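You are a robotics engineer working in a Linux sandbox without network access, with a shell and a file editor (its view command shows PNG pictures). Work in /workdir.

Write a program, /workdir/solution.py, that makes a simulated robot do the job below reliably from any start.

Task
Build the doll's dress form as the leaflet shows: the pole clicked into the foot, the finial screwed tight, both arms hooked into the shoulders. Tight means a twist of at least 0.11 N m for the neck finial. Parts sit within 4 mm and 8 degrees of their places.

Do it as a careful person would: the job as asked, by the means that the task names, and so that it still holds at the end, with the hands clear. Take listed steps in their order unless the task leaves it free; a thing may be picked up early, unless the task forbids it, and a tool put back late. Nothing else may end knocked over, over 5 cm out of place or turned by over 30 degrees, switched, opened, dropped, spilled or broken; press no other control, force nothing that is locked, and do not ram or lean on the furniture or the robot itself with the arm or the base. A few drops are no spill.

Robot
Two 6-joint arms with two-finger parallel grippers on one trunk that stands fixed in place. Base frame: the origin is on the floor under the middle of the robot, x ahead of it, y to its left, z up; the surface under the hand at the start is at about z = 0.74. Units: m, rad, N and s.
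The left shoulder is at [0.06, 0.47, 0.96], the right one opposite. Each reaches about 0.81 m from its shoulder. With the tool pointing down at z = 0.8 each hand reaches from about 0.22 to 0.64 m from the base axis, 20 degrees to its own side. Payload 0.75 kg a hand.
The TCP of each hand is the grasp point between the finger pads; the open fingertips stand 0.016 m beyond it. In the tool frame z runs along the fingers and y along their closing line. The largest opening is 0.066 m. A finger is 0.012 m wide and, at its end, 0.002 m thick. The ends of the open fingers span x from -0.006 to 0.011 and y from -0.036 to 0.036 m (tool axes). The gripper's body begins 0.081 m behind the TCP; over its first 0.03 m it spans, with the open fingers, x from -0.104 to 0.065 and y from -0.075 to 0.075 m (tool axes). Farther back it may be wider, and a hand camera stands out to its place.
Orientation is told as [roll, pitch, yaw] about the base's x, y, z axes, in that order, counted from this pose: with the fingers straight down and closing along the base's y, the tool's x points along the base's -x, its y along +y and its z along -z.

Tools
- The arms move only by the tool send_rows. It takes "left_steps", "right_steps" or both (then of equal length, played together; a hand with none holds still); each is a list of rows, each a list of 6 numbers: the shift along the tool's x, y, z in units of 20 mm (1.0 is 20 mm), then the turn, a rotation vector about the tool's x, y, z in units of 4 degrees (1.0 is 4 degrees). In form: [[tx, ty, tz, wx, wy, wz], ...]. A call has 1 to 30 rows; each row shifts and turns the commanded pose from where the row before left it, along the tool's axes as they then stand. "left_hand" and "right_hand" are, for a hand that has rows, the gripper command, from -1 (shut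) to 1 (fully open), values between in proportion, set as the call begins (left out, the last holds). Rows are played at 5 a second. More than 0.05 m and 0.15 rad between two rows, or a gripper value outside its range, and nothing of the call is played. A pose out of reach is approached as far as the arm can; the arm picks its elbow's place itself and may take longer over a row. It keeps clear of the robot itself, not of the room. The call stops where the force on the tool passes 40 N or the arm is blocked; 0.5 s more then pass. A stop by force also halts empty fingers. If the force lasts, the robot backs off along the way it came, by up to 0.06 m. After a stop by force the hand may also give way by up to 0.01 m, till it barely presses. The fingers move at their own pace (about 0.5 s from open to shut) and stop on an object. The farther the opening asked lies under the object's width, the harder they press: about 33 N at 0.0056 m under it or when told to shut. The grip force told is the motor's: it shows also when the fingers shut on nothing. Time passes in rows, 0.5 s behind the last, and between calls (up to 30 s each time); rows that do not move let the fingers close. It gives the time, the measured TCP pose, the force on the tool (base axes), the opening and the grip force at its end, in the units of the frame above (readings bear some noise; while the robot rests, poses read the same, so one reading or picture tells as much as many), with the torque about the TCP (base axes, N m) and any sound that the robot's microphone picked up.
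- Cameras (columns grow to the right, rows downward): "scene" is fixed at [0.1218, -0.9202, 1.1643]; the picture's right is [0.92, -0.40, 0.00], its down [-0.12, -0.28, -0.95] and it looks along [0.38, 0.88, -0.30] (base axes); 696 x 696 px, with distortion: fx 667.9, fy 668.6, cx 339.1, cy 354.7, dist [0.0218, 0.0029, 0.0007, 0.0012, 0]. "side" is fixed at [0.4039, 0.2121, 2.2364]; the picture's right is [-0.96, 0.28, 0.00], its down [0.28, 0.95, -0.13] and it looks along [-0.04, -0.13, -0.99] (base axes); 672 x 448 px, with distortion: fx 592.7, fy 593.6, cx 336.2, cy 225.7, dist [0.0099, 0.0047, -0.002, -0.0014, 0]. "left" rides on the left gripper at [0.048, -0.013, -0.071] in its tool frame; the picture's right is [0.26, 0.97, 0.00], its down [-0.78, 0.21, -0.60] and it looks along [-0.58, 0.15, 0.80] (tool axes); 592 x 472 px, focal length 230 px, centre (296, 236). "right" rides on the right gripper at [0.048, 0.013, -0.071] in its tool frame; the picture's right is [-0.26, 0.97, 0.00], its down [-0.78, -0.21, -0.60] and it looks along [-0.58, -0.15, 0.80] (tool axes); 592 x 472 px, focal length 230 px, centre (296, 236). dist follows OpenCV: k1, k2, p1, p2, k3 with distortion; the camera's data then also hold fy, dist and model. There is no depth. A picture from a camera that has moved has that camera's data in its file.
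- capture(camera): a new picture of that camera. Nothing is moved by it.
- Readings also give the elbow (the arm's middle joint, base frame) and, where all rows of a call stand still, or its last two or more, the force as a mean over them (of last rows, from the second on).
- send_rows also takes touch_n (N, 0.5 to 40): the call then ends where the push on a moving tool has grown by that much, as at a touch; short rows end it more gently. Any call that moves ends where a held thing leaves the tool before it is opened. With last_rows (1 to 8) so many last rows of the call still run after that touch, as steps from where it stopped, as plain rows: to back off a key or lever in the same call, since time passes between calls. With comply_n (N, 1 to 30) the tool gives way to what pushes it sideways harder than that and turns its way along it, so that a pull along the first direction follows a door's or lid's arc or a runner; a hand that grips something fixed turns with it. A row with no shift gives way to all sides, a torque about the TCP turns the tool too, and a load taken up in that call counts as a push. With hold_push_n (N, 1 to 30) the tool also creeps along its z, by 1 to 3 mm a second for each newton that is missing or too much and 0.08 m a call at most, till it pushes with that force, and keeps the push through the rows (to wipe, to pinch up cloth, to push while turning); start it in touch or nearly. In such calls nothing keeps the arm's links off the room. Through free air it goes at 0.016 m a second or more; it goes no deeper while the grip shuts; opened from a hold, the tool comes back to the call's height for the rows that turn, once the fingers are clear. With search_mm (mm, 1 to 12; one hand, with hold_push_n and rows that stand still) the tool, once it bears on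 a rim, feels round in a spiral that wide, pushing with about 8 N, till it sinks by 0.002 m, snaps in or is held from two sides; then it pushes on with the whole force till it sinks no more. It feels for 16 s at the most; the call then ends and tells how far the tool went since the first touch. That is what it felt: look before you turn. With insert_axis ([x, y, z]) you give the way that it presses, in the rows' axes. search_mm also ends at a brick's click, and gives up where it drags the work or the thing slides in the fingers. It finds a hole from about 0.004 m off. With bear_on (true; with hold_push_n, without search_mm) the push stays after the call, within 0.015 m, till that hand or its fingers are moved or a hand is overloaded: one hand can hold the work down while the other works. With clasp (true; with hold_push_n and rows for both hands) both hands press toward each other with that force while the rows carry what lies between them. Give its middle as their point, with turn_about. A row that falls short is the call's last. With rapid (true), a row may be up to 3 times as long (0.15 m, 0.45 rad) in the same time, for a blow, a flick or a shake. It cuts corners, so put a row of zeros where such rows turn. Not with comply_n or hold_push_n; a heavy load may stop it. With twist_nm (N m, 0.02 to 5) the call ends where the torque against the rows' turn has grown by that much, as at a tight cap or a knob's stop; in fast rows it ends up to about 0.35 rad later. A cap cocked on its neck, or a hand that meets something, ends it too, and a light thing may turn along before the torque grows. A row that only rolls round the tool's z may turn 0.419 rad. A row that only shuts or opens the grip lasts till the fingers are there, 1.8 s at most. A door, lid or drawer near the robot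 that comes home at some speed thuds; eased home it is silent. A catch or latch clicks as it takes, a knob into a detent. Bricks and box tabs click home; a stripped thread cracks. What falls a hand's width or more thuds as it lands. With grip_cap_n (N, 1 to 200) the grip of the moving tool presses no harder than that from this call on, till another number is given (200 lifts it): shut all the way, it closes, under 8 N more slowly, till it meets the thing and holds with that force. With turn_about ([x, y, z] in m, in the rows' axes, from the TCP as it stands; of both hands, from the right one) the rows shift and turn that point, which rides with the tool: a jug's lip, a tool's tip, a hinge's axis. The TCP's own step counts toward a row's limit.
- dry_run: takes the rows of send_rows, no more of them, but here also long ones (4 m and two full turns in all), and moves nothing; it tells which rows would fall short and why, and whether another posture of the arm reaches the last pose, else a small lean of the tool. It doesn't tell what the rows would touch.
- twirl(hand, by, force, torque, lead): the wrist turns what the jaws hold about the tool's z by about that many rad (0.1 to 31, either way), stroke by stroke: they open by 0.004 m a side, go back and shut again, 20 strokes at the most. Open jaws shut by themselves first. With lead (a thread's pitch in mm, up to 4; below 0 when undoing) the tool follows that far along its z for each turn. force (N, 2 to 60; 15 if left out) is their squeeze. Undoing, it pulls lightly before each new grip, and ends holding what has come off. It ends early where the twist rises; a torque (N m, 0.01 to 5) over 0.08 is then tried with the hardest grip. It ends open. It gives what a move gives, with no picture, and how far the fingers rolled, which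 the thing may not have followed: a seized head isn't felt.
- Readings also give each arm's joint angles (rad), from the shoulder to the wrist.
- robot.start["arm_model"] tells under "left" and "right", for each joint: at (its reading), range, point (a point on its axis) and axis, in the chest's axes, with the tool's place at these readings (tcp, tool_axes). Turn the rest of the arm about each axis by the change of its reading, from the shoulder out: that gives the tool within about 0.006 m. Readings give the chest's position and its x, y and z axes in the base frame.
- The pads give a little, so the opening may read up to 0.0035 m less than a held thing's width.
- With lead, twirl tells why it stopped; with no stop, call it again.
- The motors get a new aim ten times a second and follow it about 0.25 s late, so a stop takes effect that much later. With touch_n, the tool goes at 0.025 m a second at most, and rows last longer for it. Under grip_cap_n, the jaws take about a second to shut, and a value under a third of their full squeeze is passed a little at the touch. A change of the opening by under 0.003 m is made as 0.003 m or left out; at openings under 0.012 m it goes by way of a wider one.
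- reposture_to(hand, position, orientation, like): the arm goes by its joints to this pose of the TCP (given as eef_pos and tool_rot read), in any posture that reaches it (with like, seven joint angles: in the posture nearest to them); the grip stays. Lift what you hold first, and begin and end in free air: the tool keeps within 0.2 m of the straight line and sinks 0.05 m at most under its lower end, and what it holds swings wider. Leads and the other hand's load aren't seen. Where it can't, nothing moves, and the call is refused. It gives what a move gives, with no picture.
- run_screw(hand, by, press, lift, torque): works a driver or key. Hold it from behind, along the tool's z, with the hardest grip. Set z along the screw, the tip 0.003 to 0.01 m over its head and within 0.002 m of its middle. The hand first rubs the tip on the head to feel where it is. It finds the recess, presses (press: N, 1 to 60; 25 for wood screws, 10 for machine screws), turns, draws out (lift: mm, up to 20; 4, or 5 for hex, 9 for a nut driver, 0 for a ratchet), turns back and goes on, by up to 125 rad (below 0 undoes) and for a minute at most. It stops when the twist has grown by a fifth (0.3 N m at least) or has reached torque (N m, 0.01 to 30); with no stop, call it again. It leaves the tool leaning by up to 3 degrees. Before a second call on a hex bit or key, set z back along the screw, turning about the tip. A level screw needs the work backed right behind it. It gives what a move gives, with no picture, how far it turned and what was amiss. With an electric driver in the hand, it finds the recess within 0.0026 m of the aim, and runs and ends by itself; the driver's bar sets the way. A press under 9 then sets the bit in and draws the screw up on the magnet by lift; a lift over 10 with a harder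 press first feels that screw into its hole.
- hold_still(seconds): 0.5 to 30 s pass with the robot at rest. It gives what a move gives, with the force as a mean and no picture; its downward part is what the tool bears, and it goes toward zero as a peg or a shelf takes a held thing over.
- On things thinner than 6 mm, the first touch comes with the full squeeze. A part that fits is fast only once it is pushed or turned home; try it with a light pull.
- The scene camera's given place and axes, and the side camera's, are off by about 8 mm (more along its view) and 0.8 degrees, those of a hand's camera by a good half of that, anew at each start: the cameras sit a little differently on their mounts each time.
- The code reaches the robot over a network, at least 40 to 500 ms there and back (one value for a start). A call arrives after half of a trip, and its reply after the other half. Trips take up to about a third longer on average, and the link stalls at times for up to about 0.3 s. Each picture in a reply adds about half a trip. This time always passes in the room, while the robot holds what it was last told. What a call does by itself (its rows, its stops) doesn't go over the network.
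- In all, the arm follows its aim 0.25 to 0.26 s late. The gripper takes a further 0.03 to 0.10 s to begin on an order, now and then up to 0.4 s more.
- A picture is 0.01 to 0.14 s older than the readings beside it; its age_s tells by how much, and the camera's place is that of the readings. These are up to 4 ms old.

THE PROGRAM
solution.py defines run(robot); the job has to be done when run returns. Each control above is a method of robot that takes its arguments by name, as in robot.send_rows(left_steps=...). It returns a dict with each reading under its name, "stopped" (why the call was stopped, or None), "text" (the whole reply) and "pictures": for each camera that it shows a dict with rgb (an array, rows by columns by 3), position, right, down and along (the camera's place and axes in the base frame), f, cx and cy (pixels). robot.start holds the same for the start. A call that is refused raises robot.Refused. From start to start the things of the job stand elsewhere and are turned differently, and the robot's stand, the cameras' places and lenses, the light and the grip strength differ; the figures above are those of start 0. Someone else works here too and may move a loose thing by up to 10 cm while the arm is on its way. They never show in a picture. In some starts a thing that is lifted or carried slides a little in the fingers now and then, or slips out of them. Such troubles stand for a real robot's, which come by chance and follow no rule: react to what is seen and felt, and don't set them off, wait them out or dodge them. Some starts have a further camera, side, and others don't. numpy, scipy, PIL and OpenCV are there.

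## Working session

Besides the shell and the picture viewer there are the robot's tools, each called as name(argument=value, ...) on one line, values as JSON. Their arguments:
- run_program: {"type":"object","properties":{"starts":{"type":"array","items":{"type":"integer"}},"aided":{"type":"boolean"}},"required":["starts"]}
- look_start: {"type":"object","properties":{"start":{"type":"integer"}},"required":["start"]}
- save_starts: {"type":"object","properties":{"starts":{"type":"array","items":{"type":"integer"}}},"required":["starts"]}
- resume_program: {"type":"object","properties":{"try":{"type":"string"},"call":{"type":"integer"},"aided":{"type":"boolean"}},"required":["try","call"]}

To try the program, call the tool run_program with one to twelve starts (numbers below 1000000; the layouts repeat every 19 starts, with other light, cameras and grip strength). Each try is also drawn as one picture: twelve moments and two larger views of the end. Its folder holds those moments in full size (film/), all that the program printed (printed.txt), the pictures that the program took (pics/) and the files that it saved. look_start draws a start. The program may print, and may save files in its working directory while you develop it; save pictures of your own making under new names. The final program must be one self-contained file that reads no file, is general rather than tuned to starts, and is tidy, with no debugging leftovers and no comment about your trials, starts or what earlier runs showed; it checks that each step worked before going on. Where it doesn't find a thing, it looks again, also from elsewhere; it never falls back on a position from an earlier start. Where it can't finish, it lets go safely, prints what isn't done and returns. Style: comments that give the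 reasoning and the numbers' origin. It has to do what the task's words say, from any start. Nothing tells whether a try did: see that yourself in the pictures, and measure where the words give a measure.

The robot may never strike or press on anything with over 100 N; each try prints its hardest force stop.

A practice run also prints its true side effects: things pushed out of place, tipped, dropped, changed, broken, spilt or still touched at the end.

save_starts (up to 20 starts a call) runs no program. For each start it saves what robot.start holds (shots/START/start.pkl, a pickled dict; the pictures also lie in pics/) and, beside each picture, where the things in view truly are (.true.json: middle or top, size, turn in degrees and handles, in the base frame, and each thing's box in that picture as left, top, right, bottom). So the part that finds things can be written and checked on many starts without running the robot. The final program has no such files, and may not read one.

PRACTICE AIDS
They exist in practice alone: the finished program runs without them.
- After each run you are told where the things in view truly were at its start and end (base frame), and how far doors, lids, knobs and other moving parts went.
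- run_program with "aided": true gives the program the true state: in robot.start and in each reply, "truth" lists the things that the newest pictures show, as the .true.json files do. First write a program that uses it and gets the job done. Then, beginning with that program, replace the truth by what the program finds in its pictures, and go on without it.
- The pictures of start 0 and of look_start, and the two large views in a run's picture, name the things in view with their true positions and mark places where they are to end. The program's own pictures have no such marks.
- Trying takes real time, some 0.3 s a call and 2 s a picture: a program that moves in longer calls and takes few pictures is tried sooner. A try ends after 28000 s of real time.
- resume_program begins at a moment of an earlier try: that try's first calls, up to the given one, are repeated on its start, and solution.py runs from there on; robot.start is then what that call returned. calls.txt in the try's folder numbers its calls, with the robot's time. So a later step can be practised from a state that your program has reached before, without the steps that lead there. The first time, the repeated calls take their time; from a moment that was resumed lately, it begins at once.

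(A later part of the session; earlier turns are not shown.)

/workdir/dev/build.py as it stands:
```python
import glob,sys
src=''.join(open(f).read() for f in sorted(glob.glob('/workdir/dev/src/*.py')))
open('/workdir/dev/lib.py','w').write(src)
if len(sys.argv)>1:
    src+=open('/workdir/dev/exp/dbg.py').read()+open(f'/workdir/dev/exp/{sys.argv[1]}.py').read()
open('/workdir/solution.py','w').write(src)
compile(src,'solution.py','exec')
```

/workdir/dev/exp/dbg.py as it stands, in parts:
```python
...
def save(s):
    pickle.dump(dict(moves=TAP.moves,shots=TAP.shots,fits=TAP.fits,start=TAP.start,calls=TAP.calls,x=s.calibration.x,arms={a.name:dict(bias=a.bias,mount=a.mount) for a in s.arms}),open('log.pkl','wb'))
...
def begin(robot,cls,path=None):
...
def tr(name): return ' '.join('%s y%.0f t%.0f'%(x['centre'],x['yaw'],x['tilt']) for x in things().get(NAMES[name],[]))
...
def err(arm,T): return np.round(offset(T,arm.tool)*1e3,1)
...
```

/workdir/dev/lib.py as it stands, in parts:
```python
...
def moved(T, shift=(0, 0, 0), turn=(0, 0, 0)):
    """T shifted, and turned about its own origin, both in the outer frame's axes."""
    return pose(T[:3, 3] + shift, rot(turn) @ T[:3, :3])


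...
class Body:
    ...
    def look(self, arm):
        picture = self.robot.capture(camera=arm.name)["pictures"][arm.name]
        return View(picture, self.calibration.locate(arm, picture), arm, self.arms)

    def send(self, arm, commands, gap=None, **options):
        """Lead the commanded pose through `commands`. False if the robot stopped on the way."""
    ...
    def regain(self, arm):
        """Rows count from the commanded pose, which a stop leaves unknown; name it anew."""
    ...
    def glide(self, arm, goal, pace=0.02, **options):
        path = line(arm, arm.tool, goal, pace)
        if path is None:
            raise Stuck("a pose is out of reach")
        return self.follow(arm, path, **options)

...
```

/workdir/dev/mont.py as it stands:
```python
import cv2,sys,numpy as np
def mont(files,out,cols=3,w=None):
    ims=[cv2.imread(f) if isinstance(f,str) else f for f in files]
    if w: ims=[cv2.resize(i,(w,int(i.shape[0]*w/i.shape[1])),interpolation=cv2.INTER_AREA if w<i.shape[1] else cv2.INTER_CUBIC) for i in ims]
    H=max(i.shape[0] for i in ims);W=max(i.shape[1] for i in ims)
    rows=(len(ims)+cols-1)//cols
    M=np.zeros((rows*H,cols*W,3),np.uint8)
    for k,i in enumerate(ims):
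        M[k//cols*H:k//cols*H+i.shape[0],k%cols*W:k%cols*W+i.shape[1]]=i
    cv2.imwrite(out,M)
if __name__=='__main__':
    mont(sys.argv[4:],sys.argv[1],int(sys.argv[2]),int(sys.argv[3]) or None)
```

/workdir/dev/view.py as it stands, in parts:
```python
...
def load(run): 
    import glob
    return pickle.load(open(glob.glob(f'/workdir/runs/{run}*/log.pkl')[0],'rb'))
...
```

```bash
cd /workdir/dev; cat src/f_vision.py src/g_move.py
```

```text
# ---------------------------------------------------------------------------
# Seeing things

# Colours as log(R/G), log(G/B) and log(G), each less the mat's, which takes out the light and the camera's cast.
COLOURS = {"mat": (0, 0, 0), "tray": (.54, .17, .22), "pink": (.75, -.11, -.1), "brown": (.76, .24, -.55),
           "iron": (.37, -.18, -.65), "chrome": (.31, -.18, .5), "brass": (.6, .9, 0), "black": (.35, -.05, -1.6)}


def log_colour(rgb):
    r, g, b = np.moveaxis(np.log(rgb + 4), -1, 0)
    return np.stack([r - g, g - b, g], -1)


def sample(image, uv):
    uv = uv.astype(np.float32)
    return cv2.remap(image, uv[..., 0], uv[..., 1], cv2.INTER_LINEAR, borderMode=cv2.BORDER_REPLICATE)


class View:
    """A hand camera's picture with its true pose, and where both hands were."""

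    def __init__(self, picture, camera, owner, arms):
        self.camera, self.f, self.centre = camera, picture["f"], np.array([picture["cx"], picture["cy"]])
        self.rgb = cv2.GaussianBlur(picture["rgb"].astype(np.float32), (0, 0), 0.7)
        mat = mat_mask(picture["rgb"]) > 0
        if mat.mean() > 0.1 or owner.mat_colour is None:
            owner.mat_colour = np.median(log_colour(self.rgb[mat][::20]), 0) if mat.any() else np.zeros(3)
        self.mat_colour = owner.mat_colour
        self.tools = {arm: arm.tool for arm in arms}
        self.tools[owner] = camera @ inv(owner.mount)
        self.solids = np.concatenate([carried(self.tools[arm], hand_shape(round(arm.gap / MM)).solids[
            (-6 if arm is owner else 0):]) for arm in arms])
        fingers = np.zeros(mat.shape, np.uint8)
        for T in finger_poses(owner.gap):
            uv = self.project(apply(self.tools[owner] @ T, FINGER))
            for i in range(len(uv) - 1):
                cv2.fillConvexPoly(fingers, cv2.convexHull(uv[i:i + 2].reshape(-1, 2).astype(np.int32)), 1)
        fingers[[0, -1]] = fingers[:, [0, -1]] = 1
        self.margin = cv2.distanceTransform(1 - fingers, cv2.DIST_L2, 3)     # pixels to a finger or the border

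    def project(self, points):
        c = apply(inv(self.camera), points)
        return self.centre + self.f * c[..., :2] / np.maximum(c[..., 2:], 2 * MM)

    def likeness(self, rgb, colour):
        """How likely (0 to 1) each of these pixels is of the named colour rather than one of the others."""
        away = (log_colour(rgb) - self.mat_colour)[..., None, :] - np.array(list(COLOURS.values()))
        odds = (1 + ((away / (0.07, 0.1, 0.35)) ** 2).sum(-1) / 4) ** -3
        return odds[..., list(COLOURS).index(colour)] / (odds.sum(-1) + 2e-3)

    def contrast(self, uv, normal, reach):
        """Edge strength across each point's edge, at half-pixel steps from -reach to reach."""
        across = np.arange(-reach - 0.5, reach + 0.6, 0.5)[:, None] * normal[:, None]
        strips = [sample(self.rgb, (uv + k * normal @ [[0, 1], [-1, 0]])[:, None] + across) for k in (-1.5, 0, 1.5)]
        mean = sum(strips) / 3
        step = np.linalg.norm(mean[:, 2:] - mean[:, :-2], axis=-1)
        slant = np.linalg.norm(strips[2] - strips[0], axis=-1)[:, 1:-1] / 3
        return step, np.maximum(step - slant, 0) / (0.02 * mean[:, 1:-1].mean(-1) + 2)


def edge_points(shape, T, view, solids, pivot):
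    """The shape's visible edge points in a view, their normals, and how each moves along its normal with T."""
    eye = apply(inv(T), view.camera[:3, 3])
    points, along = shape.outline(eye, 3 / view.f)
    uv = view.project(apply(T, points))
    margin = sample(view.margin, uv[None])[0] if len(uv) else np.zeros(0)
    keep = (uv > 3).all(1) & (uv < np.array(view.rgb.shape[1::-1]) - 4).all(1) & ((margin > 3) | (margin == 0))
    keep[keep] = ~hidden(np.r_[view.solids, solids], view.camera[:3, 3], apply(T, points[keep]))
    points, along, uv = points[keep], along[keep], uv[keep]
    R = (inv(view.camera) @ T)[:3, :3]
    plane = np.cross(points - eye, along)                # through the eye and the edge
    plane /= np.linalg.norm((plane @ R.T)[:, :2], axis=1, keepdims=True) + 1e-12
    gain = view.f / ((points - eye) @ R[2])
    return uv, (plane @ R.T)[:, :2], np.c_[plane, np.cross(points - pivot, plane)] * gain[:, None]


def nudged(T, step, pivot):
    return T @ moved(pose(pivot), step[:3], step[3:]) @ pose(-pivot)


NO_SOLIDS = np.zeros((0, 18, 4))


def fit(shape, T, views, spread, pivot=np.zeros(3), held_by=None, solids=NO_SOLIDS):
    """The pose near T that lays the shape's edges on the pictures', and the share of them that is borne out.

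    `spread` is how far T may be off: shifts along and turns about the shape's own axes at `pivot`.
    With `held_by`, T is in that hand's tool frame. `solids` may stand in the way.
    """
    spread, start, total = np.array(spread, float), T, np.zeros(6)
    random = np.random.default_rng(0)
    for stage in ("wide", "wide", 2, 1.5, 1.5):
        found = [(view, *edge_points(shape, view.tools[held_by] @ T if held_by else T, view, solids, pivot))
                 for view in views]
        found = [f for f in found if len(f[1])]
        if sum(len(f[1]) for f in found) < 15:
            return start, 0.0
        J = np.concatenate([f[3] for f in found]) * spread           # pixels per standard deviation
        rows, z = np.arange(len(J)), total / spread
        width = 1 if T is start else 0.3
        reach = stage if stage != "wide" else int(np.clip(3 * width * np.linalg.norm(J, axis=1).mean(), 3, 40))
        step, strength = map(np.concatenate, zip(*(view.contrast(uv, n, reach) for view, uv, n, _ in found)))
        strength = (strength ** 2 / (strength ** 2 + 4)).astype(np.float32)
        if stage == "wide":
            # Try many poses at once and close in on the best, so that no single wrong edge can catch the fit.
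            crest = strength * (step >= cv2.dilate(step, np.ones((1, 5))))
            crest = cv2.distanceTransform((crest < 0.3).astype(np.uint8).reshape(1, -1), cv2.DIST_L1, 3).reshape(step.shape) / 2
            mean, cov = np.zeros(6), np.eye(6) * (1.3 * width) ** 2
            for soft in np.geomspace(max(reach / 8, 1), 0.8, 5):
                tries = mean + np.r_[np.zeros((1, 6)), random.standard_normal((500, 6))] @ np.linalg.cholesky(cov).T
                at = np.clip(np.rint(2 * (tries @ J.T + reach)), 0, 4 * reach).astype(int)
                score = (1 / (1 + (crest / soft) ** 2))[rows, at].mean(1) - 0.004 * ((z + tries) ** 2).sum(1)
                best = tries[np.argsort(-score)[:25]]
                mean, cov = (best[0] + best.mean(0)) / 2, 1.3 * np.cov(best.T) + 1e-6 * np.eye(6)
            change = best[0]
        else:
            at = np.arange(-reach, reach + 0.1, 0.5)
            peak = (step[:, 1:-1] >= step[:, 2:]) & (step[:, 1:-1] > step[:, :-2])
            k = (peak * step[:, 1:-1] * np.exp(-(at[1:-1] / reach) ** 2)).argmax(1) + 1
            a, b, c = step[rows, k - 1], step[rows, k], step[rows, k + 1]
            miss = at[k] + 0.25 * (a - c) / np.minimum(a - 2 * b + c, -1e-6) * peak[rows, k - 1]
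            sure, change = strength[rows, k] * peak[rows, k - 1], np.zeros(6)
            for _ in range(4):
                w = sure / (1 + ((miss - J @ change) / 0.7) ** 2)
                change = np.linalg.solve((J.T * w) @ J + 2 * np.eye(6), (J.T * w) @ miss - 2 * z)
        total += change * spread
        T = nudged(start, total, pivot)
    return T, float(np.mean((sure > 0.25) & (np.abs(miss - J @ change) < 1)))


# ---------------------------------------------------------------------------
# Moving the hands

OPEN = 0.066
RIM = TABLE + 0.012       # the trays' rims


def line(arm, start, goal, pace):
    """Joint angles along a straight way, or None if it leaves the arm's reach."""
    step = offset(start, goal)
    n = int(max(norm(step[:3]) / pace, norm(step[3:]) / (4 * pace))) + 1
    path = [arm.ik(moved(start, k * step[:3], k * step[3:])) for k in np.arange(1, n + 1) / n]
    return None if any(q is None for q in path) else path


def arc(arm, start, goal, pace):
    """Joint angles straight from one posture to another, easing off and in."""
    a, b = arm.ik(start), arm.ik(goal)
    n = int(1.3 * max(norm(goal[:3, 3] - start[:3, 3]) / pace, np.abs(b - a).max() / (4 * pace))) + 1
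    t = np.arange(1, n + 1) / n
    return list(a + np.outer(t - np.sin(2 * np.pi * t) / (4 * np.pi), b - a))


def backed(T, distance):
    return moved(T, -distance * T[:3, 2])


class Body:
    """Both arms, moved in terms of where their tools truly are."""

    def __init__(self, robot):
        self.robot = robot
        self.left, self.right = self.arms = [Arm(name, robot.start) for name in ("left", "right")]
        self.calibration = Calibration(self.arms)
        self.reply = robot.start

    def other(self, arm):
        return self.left if arm is self.right else self.right

    def hear(self, reply):
        self.reply = reply
        for arm in self.arms:
            arm.read(reply)

    def look(self, arm):
        picture = self.robot.capture(camera=arm.name)["pictures"][arm.name]
        return View(picture, self.calibration.locate(arm, picture), arm, self.arms)

    def send(self, arm, commands, gap=None, **options):
        """Lead the commanded pose through `commands`. False if the robot stopped on the way."""
        rows, poses, T = [], [], arm.command
        for goal in commands:
            step = offset(T, goal)
            n = int(max(norm(step[:3]) / 0.048, norm(step[3:]) / 0.145)) + 1      # a row's limits
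            for _ in range(n):
                rows.append((np.r_[step[:3] @ T[:3, :3] / 0.02, step[3:] @ T[:3, :3] / (4 * DEG)] / n).tolist())
                T = moved(T, step[:3] / n, step[3:] / n)
                poses.append(T)
        if gap is not None:
            options[arm.name + "_hand"] = float(np.clip(2 * gap / OPEN - 1, -1, 1))
        for i in range(0, len(rows), 30):
            self.hear(self.robot.send_rows(**{arm.name + "_steps": rows[i:i + 30]}, **options))
            arm.command = poses[:i + 30][-1]
            if self.reply["stopped"]:
                self.regain(arm)
                return False
        return True

    def regain(self, arm):
        """Rows count from the commanded pose, which a stop leaves unknown; name it anew."""
        arm.command = arm.fk(arm.q + arm.droop)
        M = arm.command[:3, :3] @ DOWN
        angles = [np.arctan2(M[2, 1], M[2, 2]), -np.arcsin(M[2, 0]), np.arctan2(M[1, 0], M[0, 0])]
        try:
            self.hear(self.robot.reposture_to(hand=arm.name, position=arm.command[:3, 3].tolist(),
                                              orientation=[float(a) for a in angles],
                                              like=np.insert(arm.q, 2, 0).tolist()))
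        except self.robot.Refused as refusal:
            print("regain refused", refusal)

    def follow(self, arm, path, free=True, **options):
        """Take the joints along `path`, each one's command leading by its friction."""
        commands, way, mark = [], np.zeros(6), arm.q + arm.bias
        for q in path:
            going = np.abs(q - mark) > 1e-3
            way, mark = np.where(going, np.sign(q - mark), way), np.where(going, q, mark)
            commands.append(arm.fk(q - arm.bias + arm.droop + way * arm.friction))
        # Shoulder and elbow would creep on under their lead, so it is taken off once they are there.
        rest = arm.fk(path[-1] - arm.bias + arm.droop + way * arm.friction * (1, 0.3, 0.3, 1, 1, 1))
        done = self.send(arm, commands + [commands[-1]] * 2 + [rest], **options)
        if done and free:
            short = np.clip(path[-1] - arm.bias - arm.q, -0.012, 0.012) * np.abs(way)
            arm.droop += 0.6 * short
            arm.friction = np.clip(arm.friction + 0.15 * way * short, 0.3 * arm.FRICTION, 2.5 * arm.FRICTION)
        return done

    def glide(self, arm, goal, pace=0.02, **options):
        path = line(arm, arm.tool, goal, pace)
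        if path is None:
            raise Stuck("a pose is out of reach")
        return self.follow(arm, path, **options)

    def trim(self, arm, goal, point=np.zeros(3), across=0.5 * MM, up=2 * MM, turn=0.6 * DEG, tries=4):
        """Bring a point of the tool to its place at `goal` within these tolerances."""
        for left in range(tries, -1, -1):
            miss = offset(arm.tool @ pose(point), goal @ pose(point))
            if norm(miss[:2]) < across and abs(miss[2]) < up and norm(miss[3:]) < turn:
                return True
            if left:
                # The shoulder sticks most and does little but lift, so it stays out while the height will do.
                used = [0, 2, 3, 4, 5] if abs(miss[2]) < 0.7 * up and left > 1 else list(range(6))
                weight = 1 / np.r_[across, across, 2 * up, [turn] * 3]
                q = arm.q + arm.bias
                q[used] += np.linalg.lstsq(arm.jacobian(q, point)[:, used] * weight[:, None], miss * weight)[0]
                self.follow(arm, [q])
        return False

    def grip(self, arm, gap, force=200):
        self.send(arm, [arm.command] * (3 if force == 200 else 7), gap, grip_cap_n=force)
```

```bash
cd /workdir/dev; cat src/h_room.py exp/dbg.py exp/e3.py
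```

```text
# ---------------------------------------------------------------------------
# The bench: what lies where, and ways through it

class Bench(Body):
    def __init__(self, robot):
        super().__init__(robot)
        self.parts = kit()
        self.foot, self.pole, *self.blocks, self.finial = self.parts[:-2]
        self.doll_arms = self.parts[-2:]
        self.built = {self.foot: np.eye(4)}              # the form so far, in the foot's frame
        self.leaflet = np.zeros((0, 3))

    def home(self, arm):
        return hand_pose((0.33, -0.3 * arm.side, 0.98), 25 * DEG * arm.side, 15 * DEG)

    def form(self):
        return Shape(parts=[(part.shape, T) for part, T in self.built.items()])

    def place_of(self, part):
        if part in self.built:
            return None if self.foot.pose is None else self.foot.pose @ self.built[part]
        return next((arm.tool @ part.pose for arm in self.arms if arm.held is part), part.pose)

    def things(self, but=()):
        return [(part, T) for part in self.parts if part not in but and (T := self.place_of(part)) is not None]

    def solids(self, but=()):
        return np.concatenate([NO_SOLIDS] + [carried(T, part.shape.solids) for part, T in self.things(but)])

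    def obstacles(self, arm, but=(), other_hand=True):
        """Points on all that this hand must keep off."""
        other = self.other(arm)
        points = [apply(T, part.shape.points) for part, T in self.things([arm.held, *but])] + [self.leaflet]
        if other_hand:
            points.append(apply(other.tool, hand_shape(round(other.gap / MM)).points))
        return np.concatenate(points)

    def clearance(self, poses, points, gap, load=None, floor=RIM):
        """The least room that a hand, with a `load` (shape, pose in the tool), has at these poses."""
        shape = hand_shape(round(gap / MM))
        if load:
            shape = Shape(parts=[(shape, np.eye(4)), load])
        room = 0.1
        for T in poses:
            own, near = apply(T, shape.points), apply(inv(T), points)
            near = near[((near > shape.points.min(0) - room) & (near < shape.points.max(0) + room)).all(1)]
            room = min(room, own[:, 2].min() - floor, np.maximum(own[:, 0] - 0.18, own[:, 2] - 0.84).min(),
                       distance(shape.solids, near).min() if len(near) else room)
        return room

    def travel(self, arm, goal, gap=None, but=(), pace=0.04):
        """Go to a pose through free air, by way of poses above and behind its ends if need be."""
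        start, points = arm.tool, self.obstacles(arm, but)
        load = arm.held and (arm.held.shape, arm.held.pose)

        def room(poses):
            return self.clearance(poses, points, max(arm.gap, gap or 0), load)

        def ways_out(T):
            return [[]] + [[via] for via in (moved(T, 0.06 * Z), backed(T, 0.07), backed(moved(T, 0.07 * Z), 0.08),
                                             moved(T, 0.08 * level(arm.outward(T[:3, 3]) + np.pi)))
                           if arm.ease(via) > 0 and room([via]) > 0.015]

        if arm.ik(goal) is None:
            raise Stuck("a pose is out of reach")
        need, best = min(0.02, 0.8 * room([start]), 0.8 * room([goal])), (-np.inf, None)
        routes = [[start] + a + middle + b + [goal] for middle in ([], [self.home(arm)])
                  for a in ways_out(start) for b in ways_out(goal)]
        for route in sorted(routes, key=len):
            legs = list(zip(route, route[1:]))
            least = room([arm.fk(q) for leg in legs for q in arc(arm, *leg, 0.025)])
            best = max(best, (least, legs), key=lambda b: b[0])
            if least >= need:
                break
        if best[0] < min(need, 0.003):
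            raise Stuck("no free way for the %s hand" % arm.name)
        return self.follow(arm, [q for leg in best[1] for q in arc(arm, *leg, pace)], gap=gap)

    def aimed(self, arm, target, azimuth, elevation, reach):
        """The pose from which the camera sees `target` clear above the fingertips."""
        T = hand_pose((0, 0, 0), azimuth, 75 * DEG - elevation)
        sight = level(azimuth) * np.cos(elevation) - Z * np.sin(elevation)
        return moved(T, target - reach * sight - (T @ arm.mount)[:3, 3])

    def watch(self, arm, target, elevation, azimuth=None, reach=0.16, busy=(), but=()):
        """Bring this hand's camera to bear on a point, out of the way of the other hand at the poses `busy`."""
        points = np.concatenate([self.obstacles(arm, but, not busy)] + [apply(T, hand_shape(66).points) for T in busy])
        azimuth = arm.outward(target) if azimuth is None else azimuth
        options = sorted(itertools.product((0, -20, 20, -40, 40, -60, 60), (0, 15, -15, 30), (0, 2, 4, 7, 11)),
                         key=lambda o: abs(o[0]) / 10 + abs(o[1]) / 5 + o[2])
        for turn, rise, further in options:
            T = self.aimed(arm, target, azimuth + turn * DEG, elevation + rise * DEG, reach + further * 0.01)
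            if arm.ease(T) > 0.1 and self.clearance([T], points, OPEN) > 0.025:
                if norm(offset(arm.tool, T) * [1, 1, 1, .2, .2, .2]) > 0.015 or arm.gap < 0.06:
                    self.travel(arm, T, OPEN)
                return
        raise Stuck("no place to look from")


# ---- dev only
import pickle,os,sys,time,traceback,copy
np.set_printoptions(precision=1,suppress=True,linewidth=200)
class Tap:
    def __init__(s,robot): s.r=robot;s.start=robot.start;s.Refused=robot.Refused;s.n=0;s.calls=[];s.truth=robot.start.get('truth');s.t=0;s.tag='';s.pic=None;s.moves=[];s.shots=[];s.fits=[]
    def __getattr__(s,k):
        if k.startswith('_'): raise AttributeError(k)
        def f(**a):
            s.n+=1;r=getattr(s.r,k)(**a)
            if r.get('truth'): s.truth=r['truth']
            if k=='capture': s.pic=r['pictures'][a['camera']]
            s.t=r.get('time_s',s.t)
            if r.get('stopped'): print('  [%d] STOPPED'%s.n,r['stopped'])
            for l in r.get('text','').split('\n'):
                if not l.startswith(('left_','right_','chest','time_s','left joints','right joints')) and l.strip() and k not in('capture','dry_run'): print('  [%d]'%s.n,l[:300])
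            s.calls.append((k,a,{x:y for x,y in r.items() if x not in('pictures','truth')}));return r
        return f
TAP=None
_follow,_look,_fit=Body.follow,Body.look,fit
def follow(s,arm,path,**k):
    q0=arm.q.copy();d,f=arm.droop.copy(),arm.friction.copy();ok=_follow(s,arm,path,**k)
    TAP.moves.append(dict(n=TAP.n,arm=arm.name,q0=q0,q=arm.q.copy(),goal=path[-1]-arm.bias,droop=d,friction=f,force=arm.force,k=k,rows=len(path),gap=arm.gap,tag=TAP.tag,e=offset(arm.fk(path[-1]),arm.tool)));return ok
def look(s,arm):
    n=len(s.calibration.sights);v=_look(s,arm);v.i=len(TAP.shots)
    TAP.shots.append(dict(TAP.pic,cam=arm.name,tag=TAP.tag,T=v.camera,grid=len(s.calibration.sights)>n,q={a.name:a.q.copy() for a in s.arms},tool={a.name:a.tool for a in s.arms},gap={a.name:a.gap for a in s.arms},mount=arm.mount,truth=TAP.truth,n=TAP.n));return v
def fit(shape,T,views,spread,pivot=np.zeros(3),held_by=None,solids=NO_SOLIDS,**k):
    out=_fit(shape,T,views,spread,pivot,held_by,solids,**k)
    if not QUIET: TAP.fits.append(dict(n=TAP.n,tag=TAP.tag,support=out[1],step=offset(T,out[0]),T=out[0],T0=T,spread=spread,pivot=pivot,held=held_by and held_by.name,shape=getattr(shape,'name','form'),views=[(getattr(v,'i',-1),edge_points(shape,v.tools[held_by]@out[0] if held_by else out[0],v,solids,pivot)[0].astype(np.float32)) for v in views]))
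    return out
QUIET=False
Body.follow,Body.look=follow,look
def scene(tag='',cam='scene'):
    TAP.capture(camera=cam);TAP.shots.append(dict(TAP.pic,cam=cam,tag=tag,truth=TAP.truth,n=TAP.n))
def save(s):
    pickle.dump(dict(moves=TAP.moves,shots=TAP.shots,fits=TAP.fits,start=TAP.start,calls=TAP.calls,x=s.calibration.x,arms={a.name:dict(bias=a.bias,mount=a.mount) for a in s.arms}),open('log.pkl','wb'))
class _P(pickle.Pickler):
    def persistent_id(s,o):
        if isinstance(o,type) and o.__name__ in('Arm','Part','Shape','Calibration','View'): return o.__name__
        if o is TAP: return 'TAP'
    def reducer_override(s,o):
        if type(o).__name__ in('Arm','Part','Shape','Calibration','View'):
            import copyreg
            return copyreg._reconstructor,(type(o),object,None),o.__dict__
        return NotImplemented
class _U(pickle.Unpickler):
    def persistent_load(s,k): return TAP if k=='TAP' else globals()[k]
def keep(s,name,**extra):
    d=dict(s.__dict__);d['reply']={k:v for k,v in s.reply.items() if k not in('pictures','truth')}
    with open(f'ck_{name}.pkl','wb') as f: _P(f).dump((d,extra,{k:v for k,v in TAP.start.items() if k!='pictures'},TAP.n,TAP.truth))
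    print('CHECKPOINT',name,'call',TAP.n,'t=%.0f'%TAP.t)
def begin(robot,cls,path=None):
    global TAP
    TAP=Tap(robot)
    if path is None: b=cls(TAP);extra={}
    else:
        import glob
        d,extra,TAP.start,TAP.n,TAP.truth=_U(open(glob.glob('/workdir/runs/%s*/ck_%s.pkl'%path)[0],'rb')).load()
        b=cls.__new__(cls);b.__dict__.update(d)
        for p,new in zip(b.parts,kit()): new.pose=p.pose;p.__dict__.update(new.__dict__)
    for p in b.parts: p.shape.name=p.name
    return b,extra
NAMES={'foot':'dress form foot','pole':'square pole','sleeve':'pole sleeve','hip':'hip block','lower disc':'waist disc','upper disc':'waist disc','waist':'waist block','chest':'chest block','shoulder':'shoulder block','neck':'neck block','finial':'neck finial','first arm':'padded arm','second arm':'padded arm'}
def things(truth=None):
    truth=truth or TAP.truth;d={}
    for x in (truth['things'] if isinstance(truth,dict) else truth): d.setdefault(x['name'],[]).append(x)
    return d
def tr(name): return ' '.join('%s y%.0f t%.0f'%(x['centre'],x['yaw'],x['tilt']) for x in things().get(NAMES[name],[]))
def from_truth(b,only=None):
    D=things()
    for p in b.parts:
        if only and p not in only: continue
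        x=D[NAMES[p.name]][-1 if p.name in('upper disc','second arm') else 0];c=np.array(x['centre'])
        if p.name=='pole': p.pose=pose(c-[.129,0,0],rot([0,np.pi/2,0]))
        elif 'arm' in p.name: p.pose=pose(c+[-.0575,-.0125,-.001],rot([0,88*DEG,0])@rot(np.pi/2*Z))
        else: p.pose=pose(c-[0,0,x['size'][2]/2],rot(x['yaw']*DEG*Z))
def err(arm,T): return np.round(offset(T,arm.tool)*1e3,1)
def show(T): return '%s r%s'%((T[:3,3]*1e3).round(1),(rotvec(T)/DEG).round(1))
FLAT=np.array([3*MM,3*MM,1e-6,1e-6,1e-6,3*DEG])
def run(robot):
    b,_=begin(robot,Bench);L,R=b.arms;foot,pole=b.foot,b.pole
    try:
        from_truth(b)
        for a in b.arms: b.calibration.locate(a,robot.start['pictures'][a.name])
        for a,s in((R,-1),(L,1)):
            for x,y,z,az,t in[(.40,.2,.90,-40,-15),(.42,.25,.88,-70,20),(.45,.38,.9,20,-20),(.36,.4,.88,0,30),(.33,.3,.97,-20,0)]:
                T=hand_pose((x,y*s,z),az*s*DEG,t*DEG);b.travel(a,T);b.look(a);print(a.name,err(a,T))
        TAP.tag='foot'
        b.watch(L,foot.pose[:3,3],70*DEG,reach=.17);v=b.look(L);foot.pose,s=fit(foot.shape,foot.pose,[v],FLAT);print('foot',show(foot.pose),s,tr('foot'))
        b.travel(L,b.home(L));keep(b,'foot')
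        TAP.tag='pole'
        G=pole.pose@pose(pole.grip_height*Z);G=hand_pose(G[:3,3],0,-12*DEG);G=backed(G,.008)
        b.travel(R,moved(G,.06*Z),.035);v=b.look(R);pole.pose,s=fit(pole.shape,pole.pose,[v],[1*MM,2*MM,2*MM,.01,.003,.01],.129*Z);print('pole',show(pole.pose),s)
        G=backed(hand_pose(apply(pole.pose,.12*Z),heading(pole.pose[:3,2]),-12*DEG),.008)
        b.glide(R,G,.015);print(b.trim(R,G,across=1*MM),err(R,G));b.grip(R,0);print('gap',R.gap)
        pole.pose=inv(R.tool)@pole.pose;R.held=pole
        b.glide(R,moved(R.tool,.06*Z));HELD=np.array([1.5*MM,1*MM,2*MM,1*DEG,3*DEG,1*DEG])
        v=b.look(R);p0=pole.pose;pole.pose,s=fit(pole.shape,pole.pose,[v],HELD,.12*Z,R);print('held',offset(p0,pole.pose)*1e3,s)
        def over(z): return foot.pose@pose((foot.height+z)*Z,rot(np.pi*Z))@inv(pole.pose)
        print('ease',R.ease(over(.01)),R.ik(over(.01)))
        b.travel(R,over(.03));b.watch(L,apply(foot.pose,.04*Z),30*DEG,busy=[over(.03),over(-.02)])
        for z in(.012,.004):
            b.glide(R,over(z),.008);tip=pole.pose[:3,3];print(b.trim(R,over(z),tip),err(R,over(z)))
            vs=[b.look(L),b.look(R)];p0=pole.pose;pole.pose,s=fit(pole.shape,pole.pose,vs,HELD,.12*Z,R,b.solids([pole]));print('held',offset(p0,pole.pose)*1e3,s,'rel',show(inv(foot.pose)@R.tool@pole.pose),tr('pole'))
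        print(b.trim(R,over(.003),pole.pose[:3,3]));keep(b,'over')
        for z in(-.005,-.012,-.019):
            b.glide(R,over(z),.004,free=False);print(z,err(R,over(z)),R.force,'rel',show(inv(foot.pose)@R.tool@pole.pose))
        b.look(L);print(tr('pole'),tr('foot'))
        keep(b,'in')
        T0=R.tool
        for f in(8,16,24):
            b.send(R,[R.command]*8,hold_push_n=f,insert_axis=(R.command[:3,:3].T@-Z).tolist());print(f,err(R,T0),R.force,b.reply['right_torque']);b.look(L);print(tr('pole'),tr('foot'))
    except Exception: traceback.print_exc(file=sys.stdout)
    save(b)
```

View /workdir/start0/pics/000_scene.png

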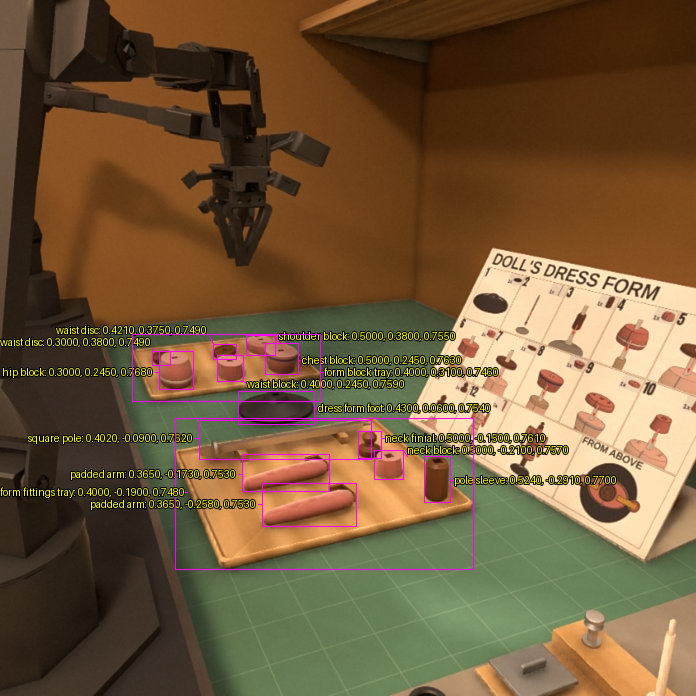

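```bash
cd /workdir; ls runs pics | head -60; cat runs/011_start0/calls.txt | tail -15; cat runs/011_start0/printed.txt | tail -40; cat dev/fv.py dev/view.py dev/vz.py
```

```text
pics:
leaf3.png
leaf6.png
m_scene1.png
m_scene2.png
parts3.png
v.png
v1.png

runs:
002_start3
003_start0
004_start0
005_start0
005_start15
005_start7
006_start15
006_start7
007_start7
008_start0
009_start0
010_start0
011_start0
42 82.8 s send_rows
43 84.3 s send_rows
44 85.9 s send_rows
45 86.1 s capture
46 86.4 s capture
47 88.6 s send_rows
48 90.6 s send_rows
49 92.5 s send_rows
50 92.7 s capture
51 95.2 s send_rows
52 95.4 s capture
53 97.8 s send_rows
54 98.0 s capture
55 100.5 s send_rows
56 100.7 s capture
right [-1.5  2.6 -1.  10.5  5.5 -0.8]
right [-0.5  1.9 -0.4  7.2  0.9 -2.2]
right [-0.9 -0.1 -1.4  0.6  8.8 -0.1]
right [  0.6   1.9   3.2   8.8 -10.9   4.3]
right [ 1.2 -2.5  0.5 -4.5 -4.9 -4.3]
left [-1.1 -2.7 -0.1 -0.7  3.  -2.9]
left [  2.1   0.8   0.3  -6.6 -12.1   4.8]
left [ 0.7  0.6 -1.8  1.3  2.2 -0.4]
left [  1.7  -2.3   3.7  -9.9 -14.4  -2. ]
left [-1.7  2.1 -1.4  4.7  3.   0.8]
foot [430.7  61.4 740. ] r[ -0.   0. -89.] 0.9571428571428572 [0.43, 0.06, 0.754] y-90 t0
CHECKPOINT foot call 23 t=47
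pole [273.6 -89.4 761.8] r[-0.  90.   0.2] 0.9777777777777777
True [-0.2 -0.2  0.2 -4.3 -1.2  1.6]
gap 0.0092
held [ -0.6  -0.6   2.3   9.6 -13.3   3.8] 0.9006622516556292
ease 0.4119188115154113 [ 0.7  0.8  1.4  1.8  0.9 -2.2]
True [ 0.1 -0.1  0.9 -2.2 -1.1  0.2]
held [-0.7  1.  -2.  -0.1  5.7  5.9] 0.8785310734463276 rel [ 0.8 -1.5 43.5] r[   0.6   -0.4 -179.9] [0.429, 0.061, 0.912] y1 t1
False [ 0.7 -0.3 -1.2 -3.2  0.2 -2.2]
held [ 0.6  0.3 -0.1  0.6  4.9  2.2] 0.9024390243902439 rel [-0.1 -0.4 31.4] r[ -0.6   0.3 179.9] [0.43, 0.062, 0.9] y1 t0
True
CHECKPOINT over call 46 t=86
-0.005 [ 1.  -0.1  3.4  2.7 -1.6 -2.7] [-2.2 -0.9  2.5] rel [-0.2  1.2 26.2] r[  0.2  -0.1 179.8]
-0.012 [ 0.8 -0.6  1.7  3.9  2.1 -3.4] [ 2.2  0.5 -0.9] rel [ 0.2  0.6 17.5] r[  0.4   0.2 179.8]
-0.019 [ 0.1  0.2  2.9  2.8 -1.  -1. ] [-9.4 -7.5  2.4] rel [-0.6  0.2 11.8] r[  0.3  -0.1 179.9]
[0.43, 0.062, 0.882] y1 t1 [0.43, 0.06, 0.754] y-90 t0
CHECKPOINT in call 50 t=92
8 [ 1.5  1.8 -3.2 25.  -2.8 -0.5] [-12.5 -11.2  12.4] [-0.47, 0.05, -0.24]
[0.431, 0.064, 0.879] y1 t2 [0.43, 0.06, 0.754] y-90 t0
16 [ 2.9  5.3 -4.5 53.4 -3.6 -0.3] [-12.5 -11.5  19.4] [-0.42, 0.21, -0.26]
[0.433, 0.068, 0.878] y0 t4 [0.43, 0.06, 0.754] y-90 t0
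24 [  5.2   8.4  -4.6  81.1 -11.   -0.3] [-16.2 -17.1  27.3] [-0.3, 0.35, -0.24]
[0.435, 0.071, 0.879] y0 t6 [0.43, 0.06, 0.755] y-90 t1
# fv.py RUN [fit idxs] cols size : overlay logged fits
from view import *
np.set_printoptions(precision=1,suppress=True,linewidth=200)
L=load(sys.argv[1]);F=L['fits'];S=L['shots']
if len(sys.argv)<3:
    for i,f in enumerate(F): print(i,f['n'],f['tag'],f['shape'],'%.2f'%f['support'],f['step']*1e3,[(a,len(b)) for a,b in f['views']])
    sys.exit()
size=int(sys.argv[4]) if len(sys.argv)>4 else 400;ims=[]
for i in eval(sys.argv[2]):
    for k,a in F[i]['views']:
        if k<0: continue
        r=a if len(a) else np.array([[0,0],[592,472.]]);c=(r.min(0)+r.max(0))/2;z=size/max(np.ptp(r,axis=0).max()*1.25,60)
        im=cv2.warpAffine((255*(bgr(S[k])/255.)**.8).astype(np.uint8),np.c_[np.eye(2)*z,size/2-z*c].astype(float),(size,size),flags=cv2.INTER_CUBIC)
        for p in (a-c)*z+size/2: cv2.circle(im,(int(p[0]*8),int(p[1]*8)),6,(255,255,0),-1,16,3)
        ims.append(label(im,'f%d s%d %s %s %.2f'%(i,k,S[k]['cam'][0],F[i]['shape'],F[i]['support'])))
mont(ims,'/workdir/pics/v.png',int(sys.argv[3]) if len(sys.argv)>3 else 4)
import sys,pickle,cv2,numpy as np
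from mont import mont
def load(run): 
    import glob
    return pickle.load(open(glob.glob(f'/workdir/runs/{run}*/log.pkl')[0],'rb'))
def bgr(s): return np.ascontiguousarray(s['rgb'][...,::-1])
def label(im,t):
    cv2.putText(im,t,(4,16),0,0.55,(0,0,0),3);cv2.putText(im,t,(4,16),0,0.55,(0,255,255),1);return im
if __name__=='__main__':
    # view.py run idxs [cols] [crop x0,y0,x1,y1] [scale]
    L=load(sys.argv[1]);S=L['shots']
    if len(sys.argv)<3:
        print([(i,s['cam'],s['tag']) for i,s in enumerate(S)]);sys.exit()
    idx=eval(sys.argv[2]);cols=int(sys.argv[3]) if len(sys.argv)>3 else 3
    ims=[]
    for i in idx:
        im=bgr(S[i])
        if len(sys.argv)>4 and sys.argv[4]!='-':
            x0,y0,x1,y1=eval(sys.argv[4]);im=im[y0:y1,x0:x1]
        if len(sys.argv)>5: im=cv2.resize(im,None,fx=float(sys.argv[5]),fy=float(sys.argv[5]),interpolation=cv2.INTER_CUBIC)
        ims.append(label(im.copy(),f"{i} {S[i]['cam']} {S[i]['tag']}"))
    mont(ims,'/workdir/pics/v.png',cols)
from view import *
from lib import *
import copy,time
np.set_printoptions(precision=2,suppress=True,linewidth=200)
def views_of(run):
    """rebuild Views from a dev log, with the final calibration"""
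    L=load(run);st=L['start'];arms=[Arm(h,st) for h in('left','right')];A={a.name:a for a in arms};V={}
    cal=Calibration(arms)
    old='read' in L['shots'][0]
    if old or 1:
        for a in arms:
            if 'pictures' in st: cal.locate(a,st['pictures'][a.name])
    def setq(s):
        for a in arms:
            if old: a.read(s['read'])
            else: a.q=s['q'][a.name];a.gap=s['gap'][a.name]
    if old:
        for s in L['shots']:
            if s['cam'] in A: setq(s);cal.locate(A[s['cam']],s)
    else:
        for a in arms: a.bias,a.mount=L['arms'][a.name]['bias'],L['arms'][a.name]['mount']
    for i,s in enumerate(L['shots']):
        if s['cam'] in A:
            setq(s);a=A[s['cam']]
            if old: T=cal.locate(a,s)
            else: T=s['T'] if s['n']>40 or 'keepT' in L else a.tool@a.mount
            V[i]=View(s,T,a,arms);V[i].raw=s['rgb'];V[i].tag=s['tag'];V[i].i=i;V[i].truth=s.get('truth')
    return V,A,L
def overlay(view,items,size=400,pad=1.25,text='',gamma=.8):
    q=[edge_points(sh,T,view,NO_SOLIDS,np.zeros(3))[0] for sh,T in items];a=np.concatenate(q)
    if len(a)==0: a=np.array([[0,0],[592,472.]])
    c=(a.min(0)+a.max(0))/2;z=size/max(np.ptp(a,axis=0).max()*pad,40)
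    im=cv2.warpAffine((255*(view.raw[...,::-1]/255.)**gamma).astype(np.uint8),np.c_[np.eye(2)*z,size/2-z*c],(size,size),flags=cv2.INTER_CUBIC)
    for u,col in zip(q,[(255,255,0),(0,255,0),(255,0,255),(0,255,255)]*9):
        for p in (u-c)*z+size/2: cv2.circle(im,(int(p[0]*8),int(p[1]*8)),7,col,-1,16,3)
    return label(im,f'{getattr(view,"i","")} {text}')
```

View /workdir/pics/leaf3.png

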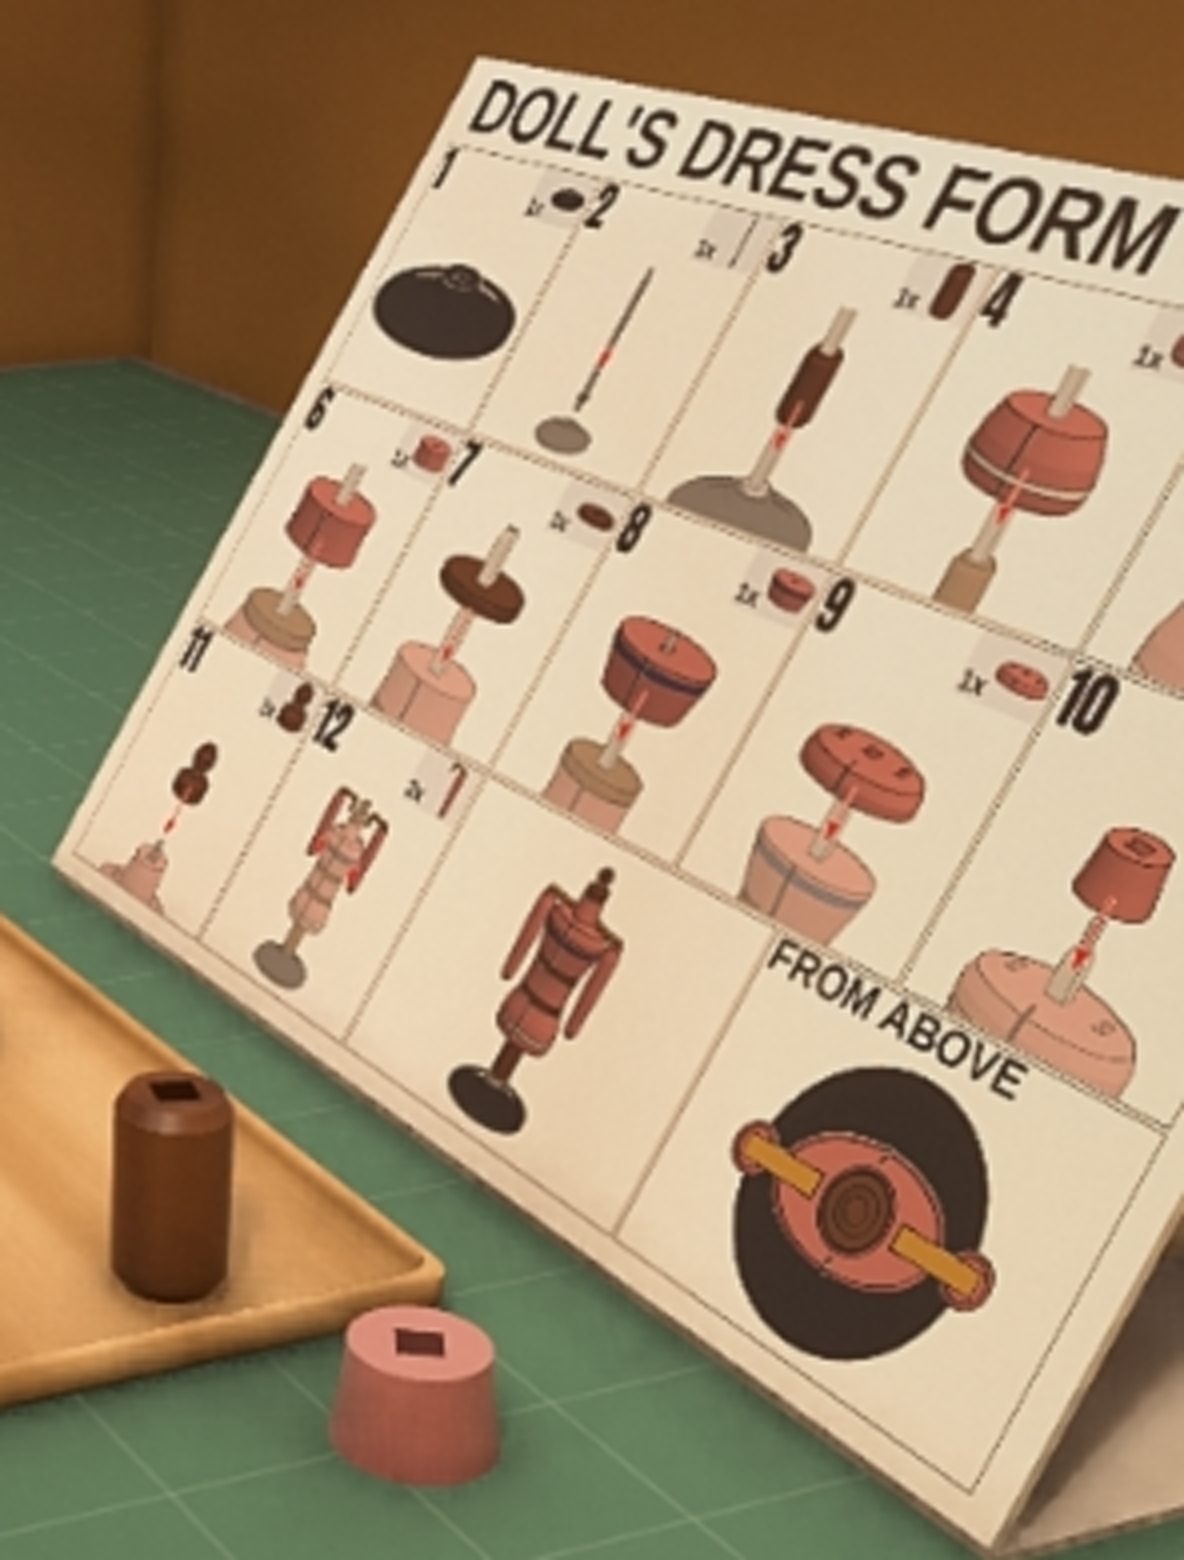

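```bash
cd /workdir; python3 -c "
import json
d=json.load(open('shots/0/pics/000_scene.true.json')) if __import__('os').path.exists('shots/0/pics/000_scene.true.json') else None
print(d)
" | cut -c1-3000; ls shots/0 shots/0/pics; python3 - <<'E'
import sys;sys.path.insert(0,'/workdir/dev')
import pickle
L=pickle.load(open('/workdir/runs/011_start0/log.pkl','rb'))
for k,a,r in L['calls'][-6:-4]:
    print(k,{x:(y if 'steps' not in x else len(y)) for x,y in a.items()});print(r['text']); print(list(r))
E
```

```text
{'time_s': 0.0, 'things': [{'name': 'dress form foot', 'centre': [0.43, 0.06, 0.754], 'size': [0.124, 0.124, 0.028], 'yaw': -90.0, 'tilt': 0, 'foot_top_z': [0.74, 0.768], 'box': [238, 391, 314, 424]}, {'name': 'pole sleeve', 'centre': [0.524, -0.291, 0.77], 'size': [0.029, 0.029, 0.05], 'yaw': 80.0, 'tilt': 0, 'foot_top_z': [0.745, 0.795], 'box': [424, 456, 450, 502]}, {'name': 'hip block', 'centre': [0.3, 0.245, 0.768], 'size': [0.092, 0.058, 0.046], 'yaw': -90.0, 'tilt': 0, 'foot_top_z': [0.745, 0.791], 'box': [159, 351, 193, 389]}, {'name': 'waist disc', 'centre': [0.3, 0.38, 0.749], 'size': [0.073, 0.046, 0.009], 'yaw': -90.0, 'tilt': 0, 'foot_top_z': [0.745, 0.754], 'box': [152, 351, 170, 365]}, {'name': 'waist block', 'centre': [0.4, 0.245, 0.759], 'size': [0.072, 0.045, 0.028], 'yaw': -90.0, 'tilt': 0, 'foot_top_z': [0.745, 0.773], 'box': [217, 355, 243, 381]}, {'name': 'waist disc', 'centre': [0.421, 0.375, 0.749], 'size': [0.073, 0.046, 0.009], 'yaw': -115.0, 'tilt': 0, 'foot_top_z': [0.745, 0.754], 'box': [213, 344, 236, 359]}, {'name': 'chest block', 'centre': [0.5, 0.245, 0.763], 'size': [0.092, 0.058, 0.036], 'yaw': -90.0, 'tilt': 0, 'foot_top_z': [0.745, 0.781], 'box': [265, 343, 298, 374]}, {'name': 'shoulder block', 'centre': [0.5, 0.38, 0.755],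 'size': [0.093, 0.059, 0.02], 'yaw': -90.0, 'tilt': 0, 'foot_top_z': [0.745, 0.765], 'box': [246, 335, 275, 355]}, {'name': 'neck block', 'centre': [0.5, -0.21, 0.757], 'size': [0.038, 0.038, 0.024], 'yaw': -90.0, 'tilt': 0, 'foot_top_z': [0.745, 0.769], 'box': [374, 450, 403, 479]}, {'name': 'padded arm', 'centre': [0.365, -0.173, 0.753], 'size': [0.05, 0.024, 0.115], 'yaw': -90.0, 'tilt': 88, 'foot_top_z': [0.735, 0.771], 'box': [242, 454, 329, 491]}, {'name': 'padded arm', 'centre': [0.365, -0.258, 0.753], 'size': [0.05, 0.024, 0.115], 'yaw': -90.0, 'tilt': 88, 'foot_top_z': [0.735, 0.771], 'box': [262, 483, 356, 526]}, {'name': 'square pole', 'centre': [0.402, -0.09, 0.762], 'size': [0.024, 0.024, 0.258], 'yaw': -90.0, 'tilt': 90, 'foot_top_z': [0.75, 0.774], 'box': [199, 420, 371, 459]}, {'name': 'neck finial', 'centre': [0.5, -0.15, 0.761], 'size': [0.032, 0.032, 0.032], 'yaw': -90.0, 'tilt': 0, 'foot_top_z': [0.745, 0.777], 'box': [358, 431, 381, 458]}, {'name': 'form block tray', 'centre': [0.4, 0.31, 0.746], 'size': [0.28, 0.31, 0.012], 'yaw': -90.0, 'tilt': 0, 'foot_top_z': [0.74, 0.752], 'box': [132, 334, 320, 401]}, {'name': 'form fittings tray', 'centre': [0.4, -0.19, 0.748], 'size': [0.28, 0.31, 0.017], 'yaw': -90.0, 'tilt': 0, 'foot_top_z': [0.74, 0.757], 'box': [175, 418, 473, 569]}]}
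shots/0:
pics
start.pkl

shots/0/pics:
000_left.json
000_left.png
000_left.true.json
000_right.json
000_right.png
000_right.true.json
000_scene.json
000_scene.png
000_scene.true.json
000_side.json
000_side.png
000_side.true.json
send_rows {'right_steps': 8, 'hold_push_n': 8, 'insert_axis': [0.9818910562252164, 0.03775316399738436, 0.18564657905039814]}
time_s: 95.2
left_eef_pos: [0.429, 0.113, 0.84]
left_tool_rot: [-0.056, -0.794, -1.1]
left_force: [-1.8, 1.4, 0.4]
left_mean force: [-1.26, 1.11, 0.87]
left_torque: [-0.01, 0.03, -0.06]
left_finger_gap: 0.0659
left_grip_force: 0.0
left_joint angles: [0.621, 0.457, 0.0, 1.95, 1.518, 0.387, -1.871]
left_elbow: [0.211, 0.362, 1.203]
right_eef_pos: [0.434, 0.0542, 0.8727]
right_tool_rot: [-0.216, -1.396, 1.812]
right_force: [-12.5, -11.2, 12.4]
right_mean force: [-11.26, -10.73, 8.31]
right_torque: [-0.47, 0.05, -0.24]
right_finger_gap: 0.0092
right_grip_force: 33.0
right_joint angles: [0.714, 0.897, 0.0, 1.379, 1.922, 0.941, -2.368]
right_elbow: [0.2648, -0.292, 1.101]
right joints allow a turn about the tool's z of: [5.411, -0.524]
chest position: [-0.0001, -0.0001, 0.96]
chest axes: [[1.0, 0.0, 0.0001], [0.0, 1.0, 0.0001], [-0.0001, -0.0001, 1.0]]
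['stopped', 'text', 'time_s', 'left_eef_pos', 'left_tool_rot', 'left_force', 'left_mean force', 'left_torque', 'left_finger_gap', 'left_grip_force', 'left_joint angles', 'left_elbow', 'right_eef_pos', 'right_tool_rot', 'right_force', 'right_mean force', 'right_torque', 'right_finger_gap', 'right_grip_force', 'right_joint angles', 'right_elbow', "right joints allow a turn about the tool's z of", 'chest position', 'chest axes']
capture {'camera': 'left'}
taken
['stopped', 'text', 'taken']
```

```bash
cd /workdir/dev; cat > exp/e4.py <<'E'
def run(robot):
    b,_=begin(robot,Bench,('011','in'));L,R=b.arms;foot,pole=b.foot,b.pole
    try:
        T0=R.tool
        for f in(4,8,14,24):
            b.send(R,[R.command]*8,hold_push_n=f,insert_axis=(R.command[:3,:3].T@-Z).tolist());print(f,err(R,T0),R.force,[k for k in b.reply if 'sound' in k or 'heard' in k]);b.look(L);print(tr('pole'),tr('foot'))
            b.regain(R);print('regained',err(R,T0))
            b.glide(R,moved(T0,.008*Z),.004,free=False);b.look(L);print('pull',err(R,T0),R.force,tr('pole'),tr('foot'))
            b.glide(R,T0,.004,free=False)
    except Exception: traceback.print_exc(file=sys.stdout)
    save(b)
E
python3 build.py e4
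```

```text
(no output)
```

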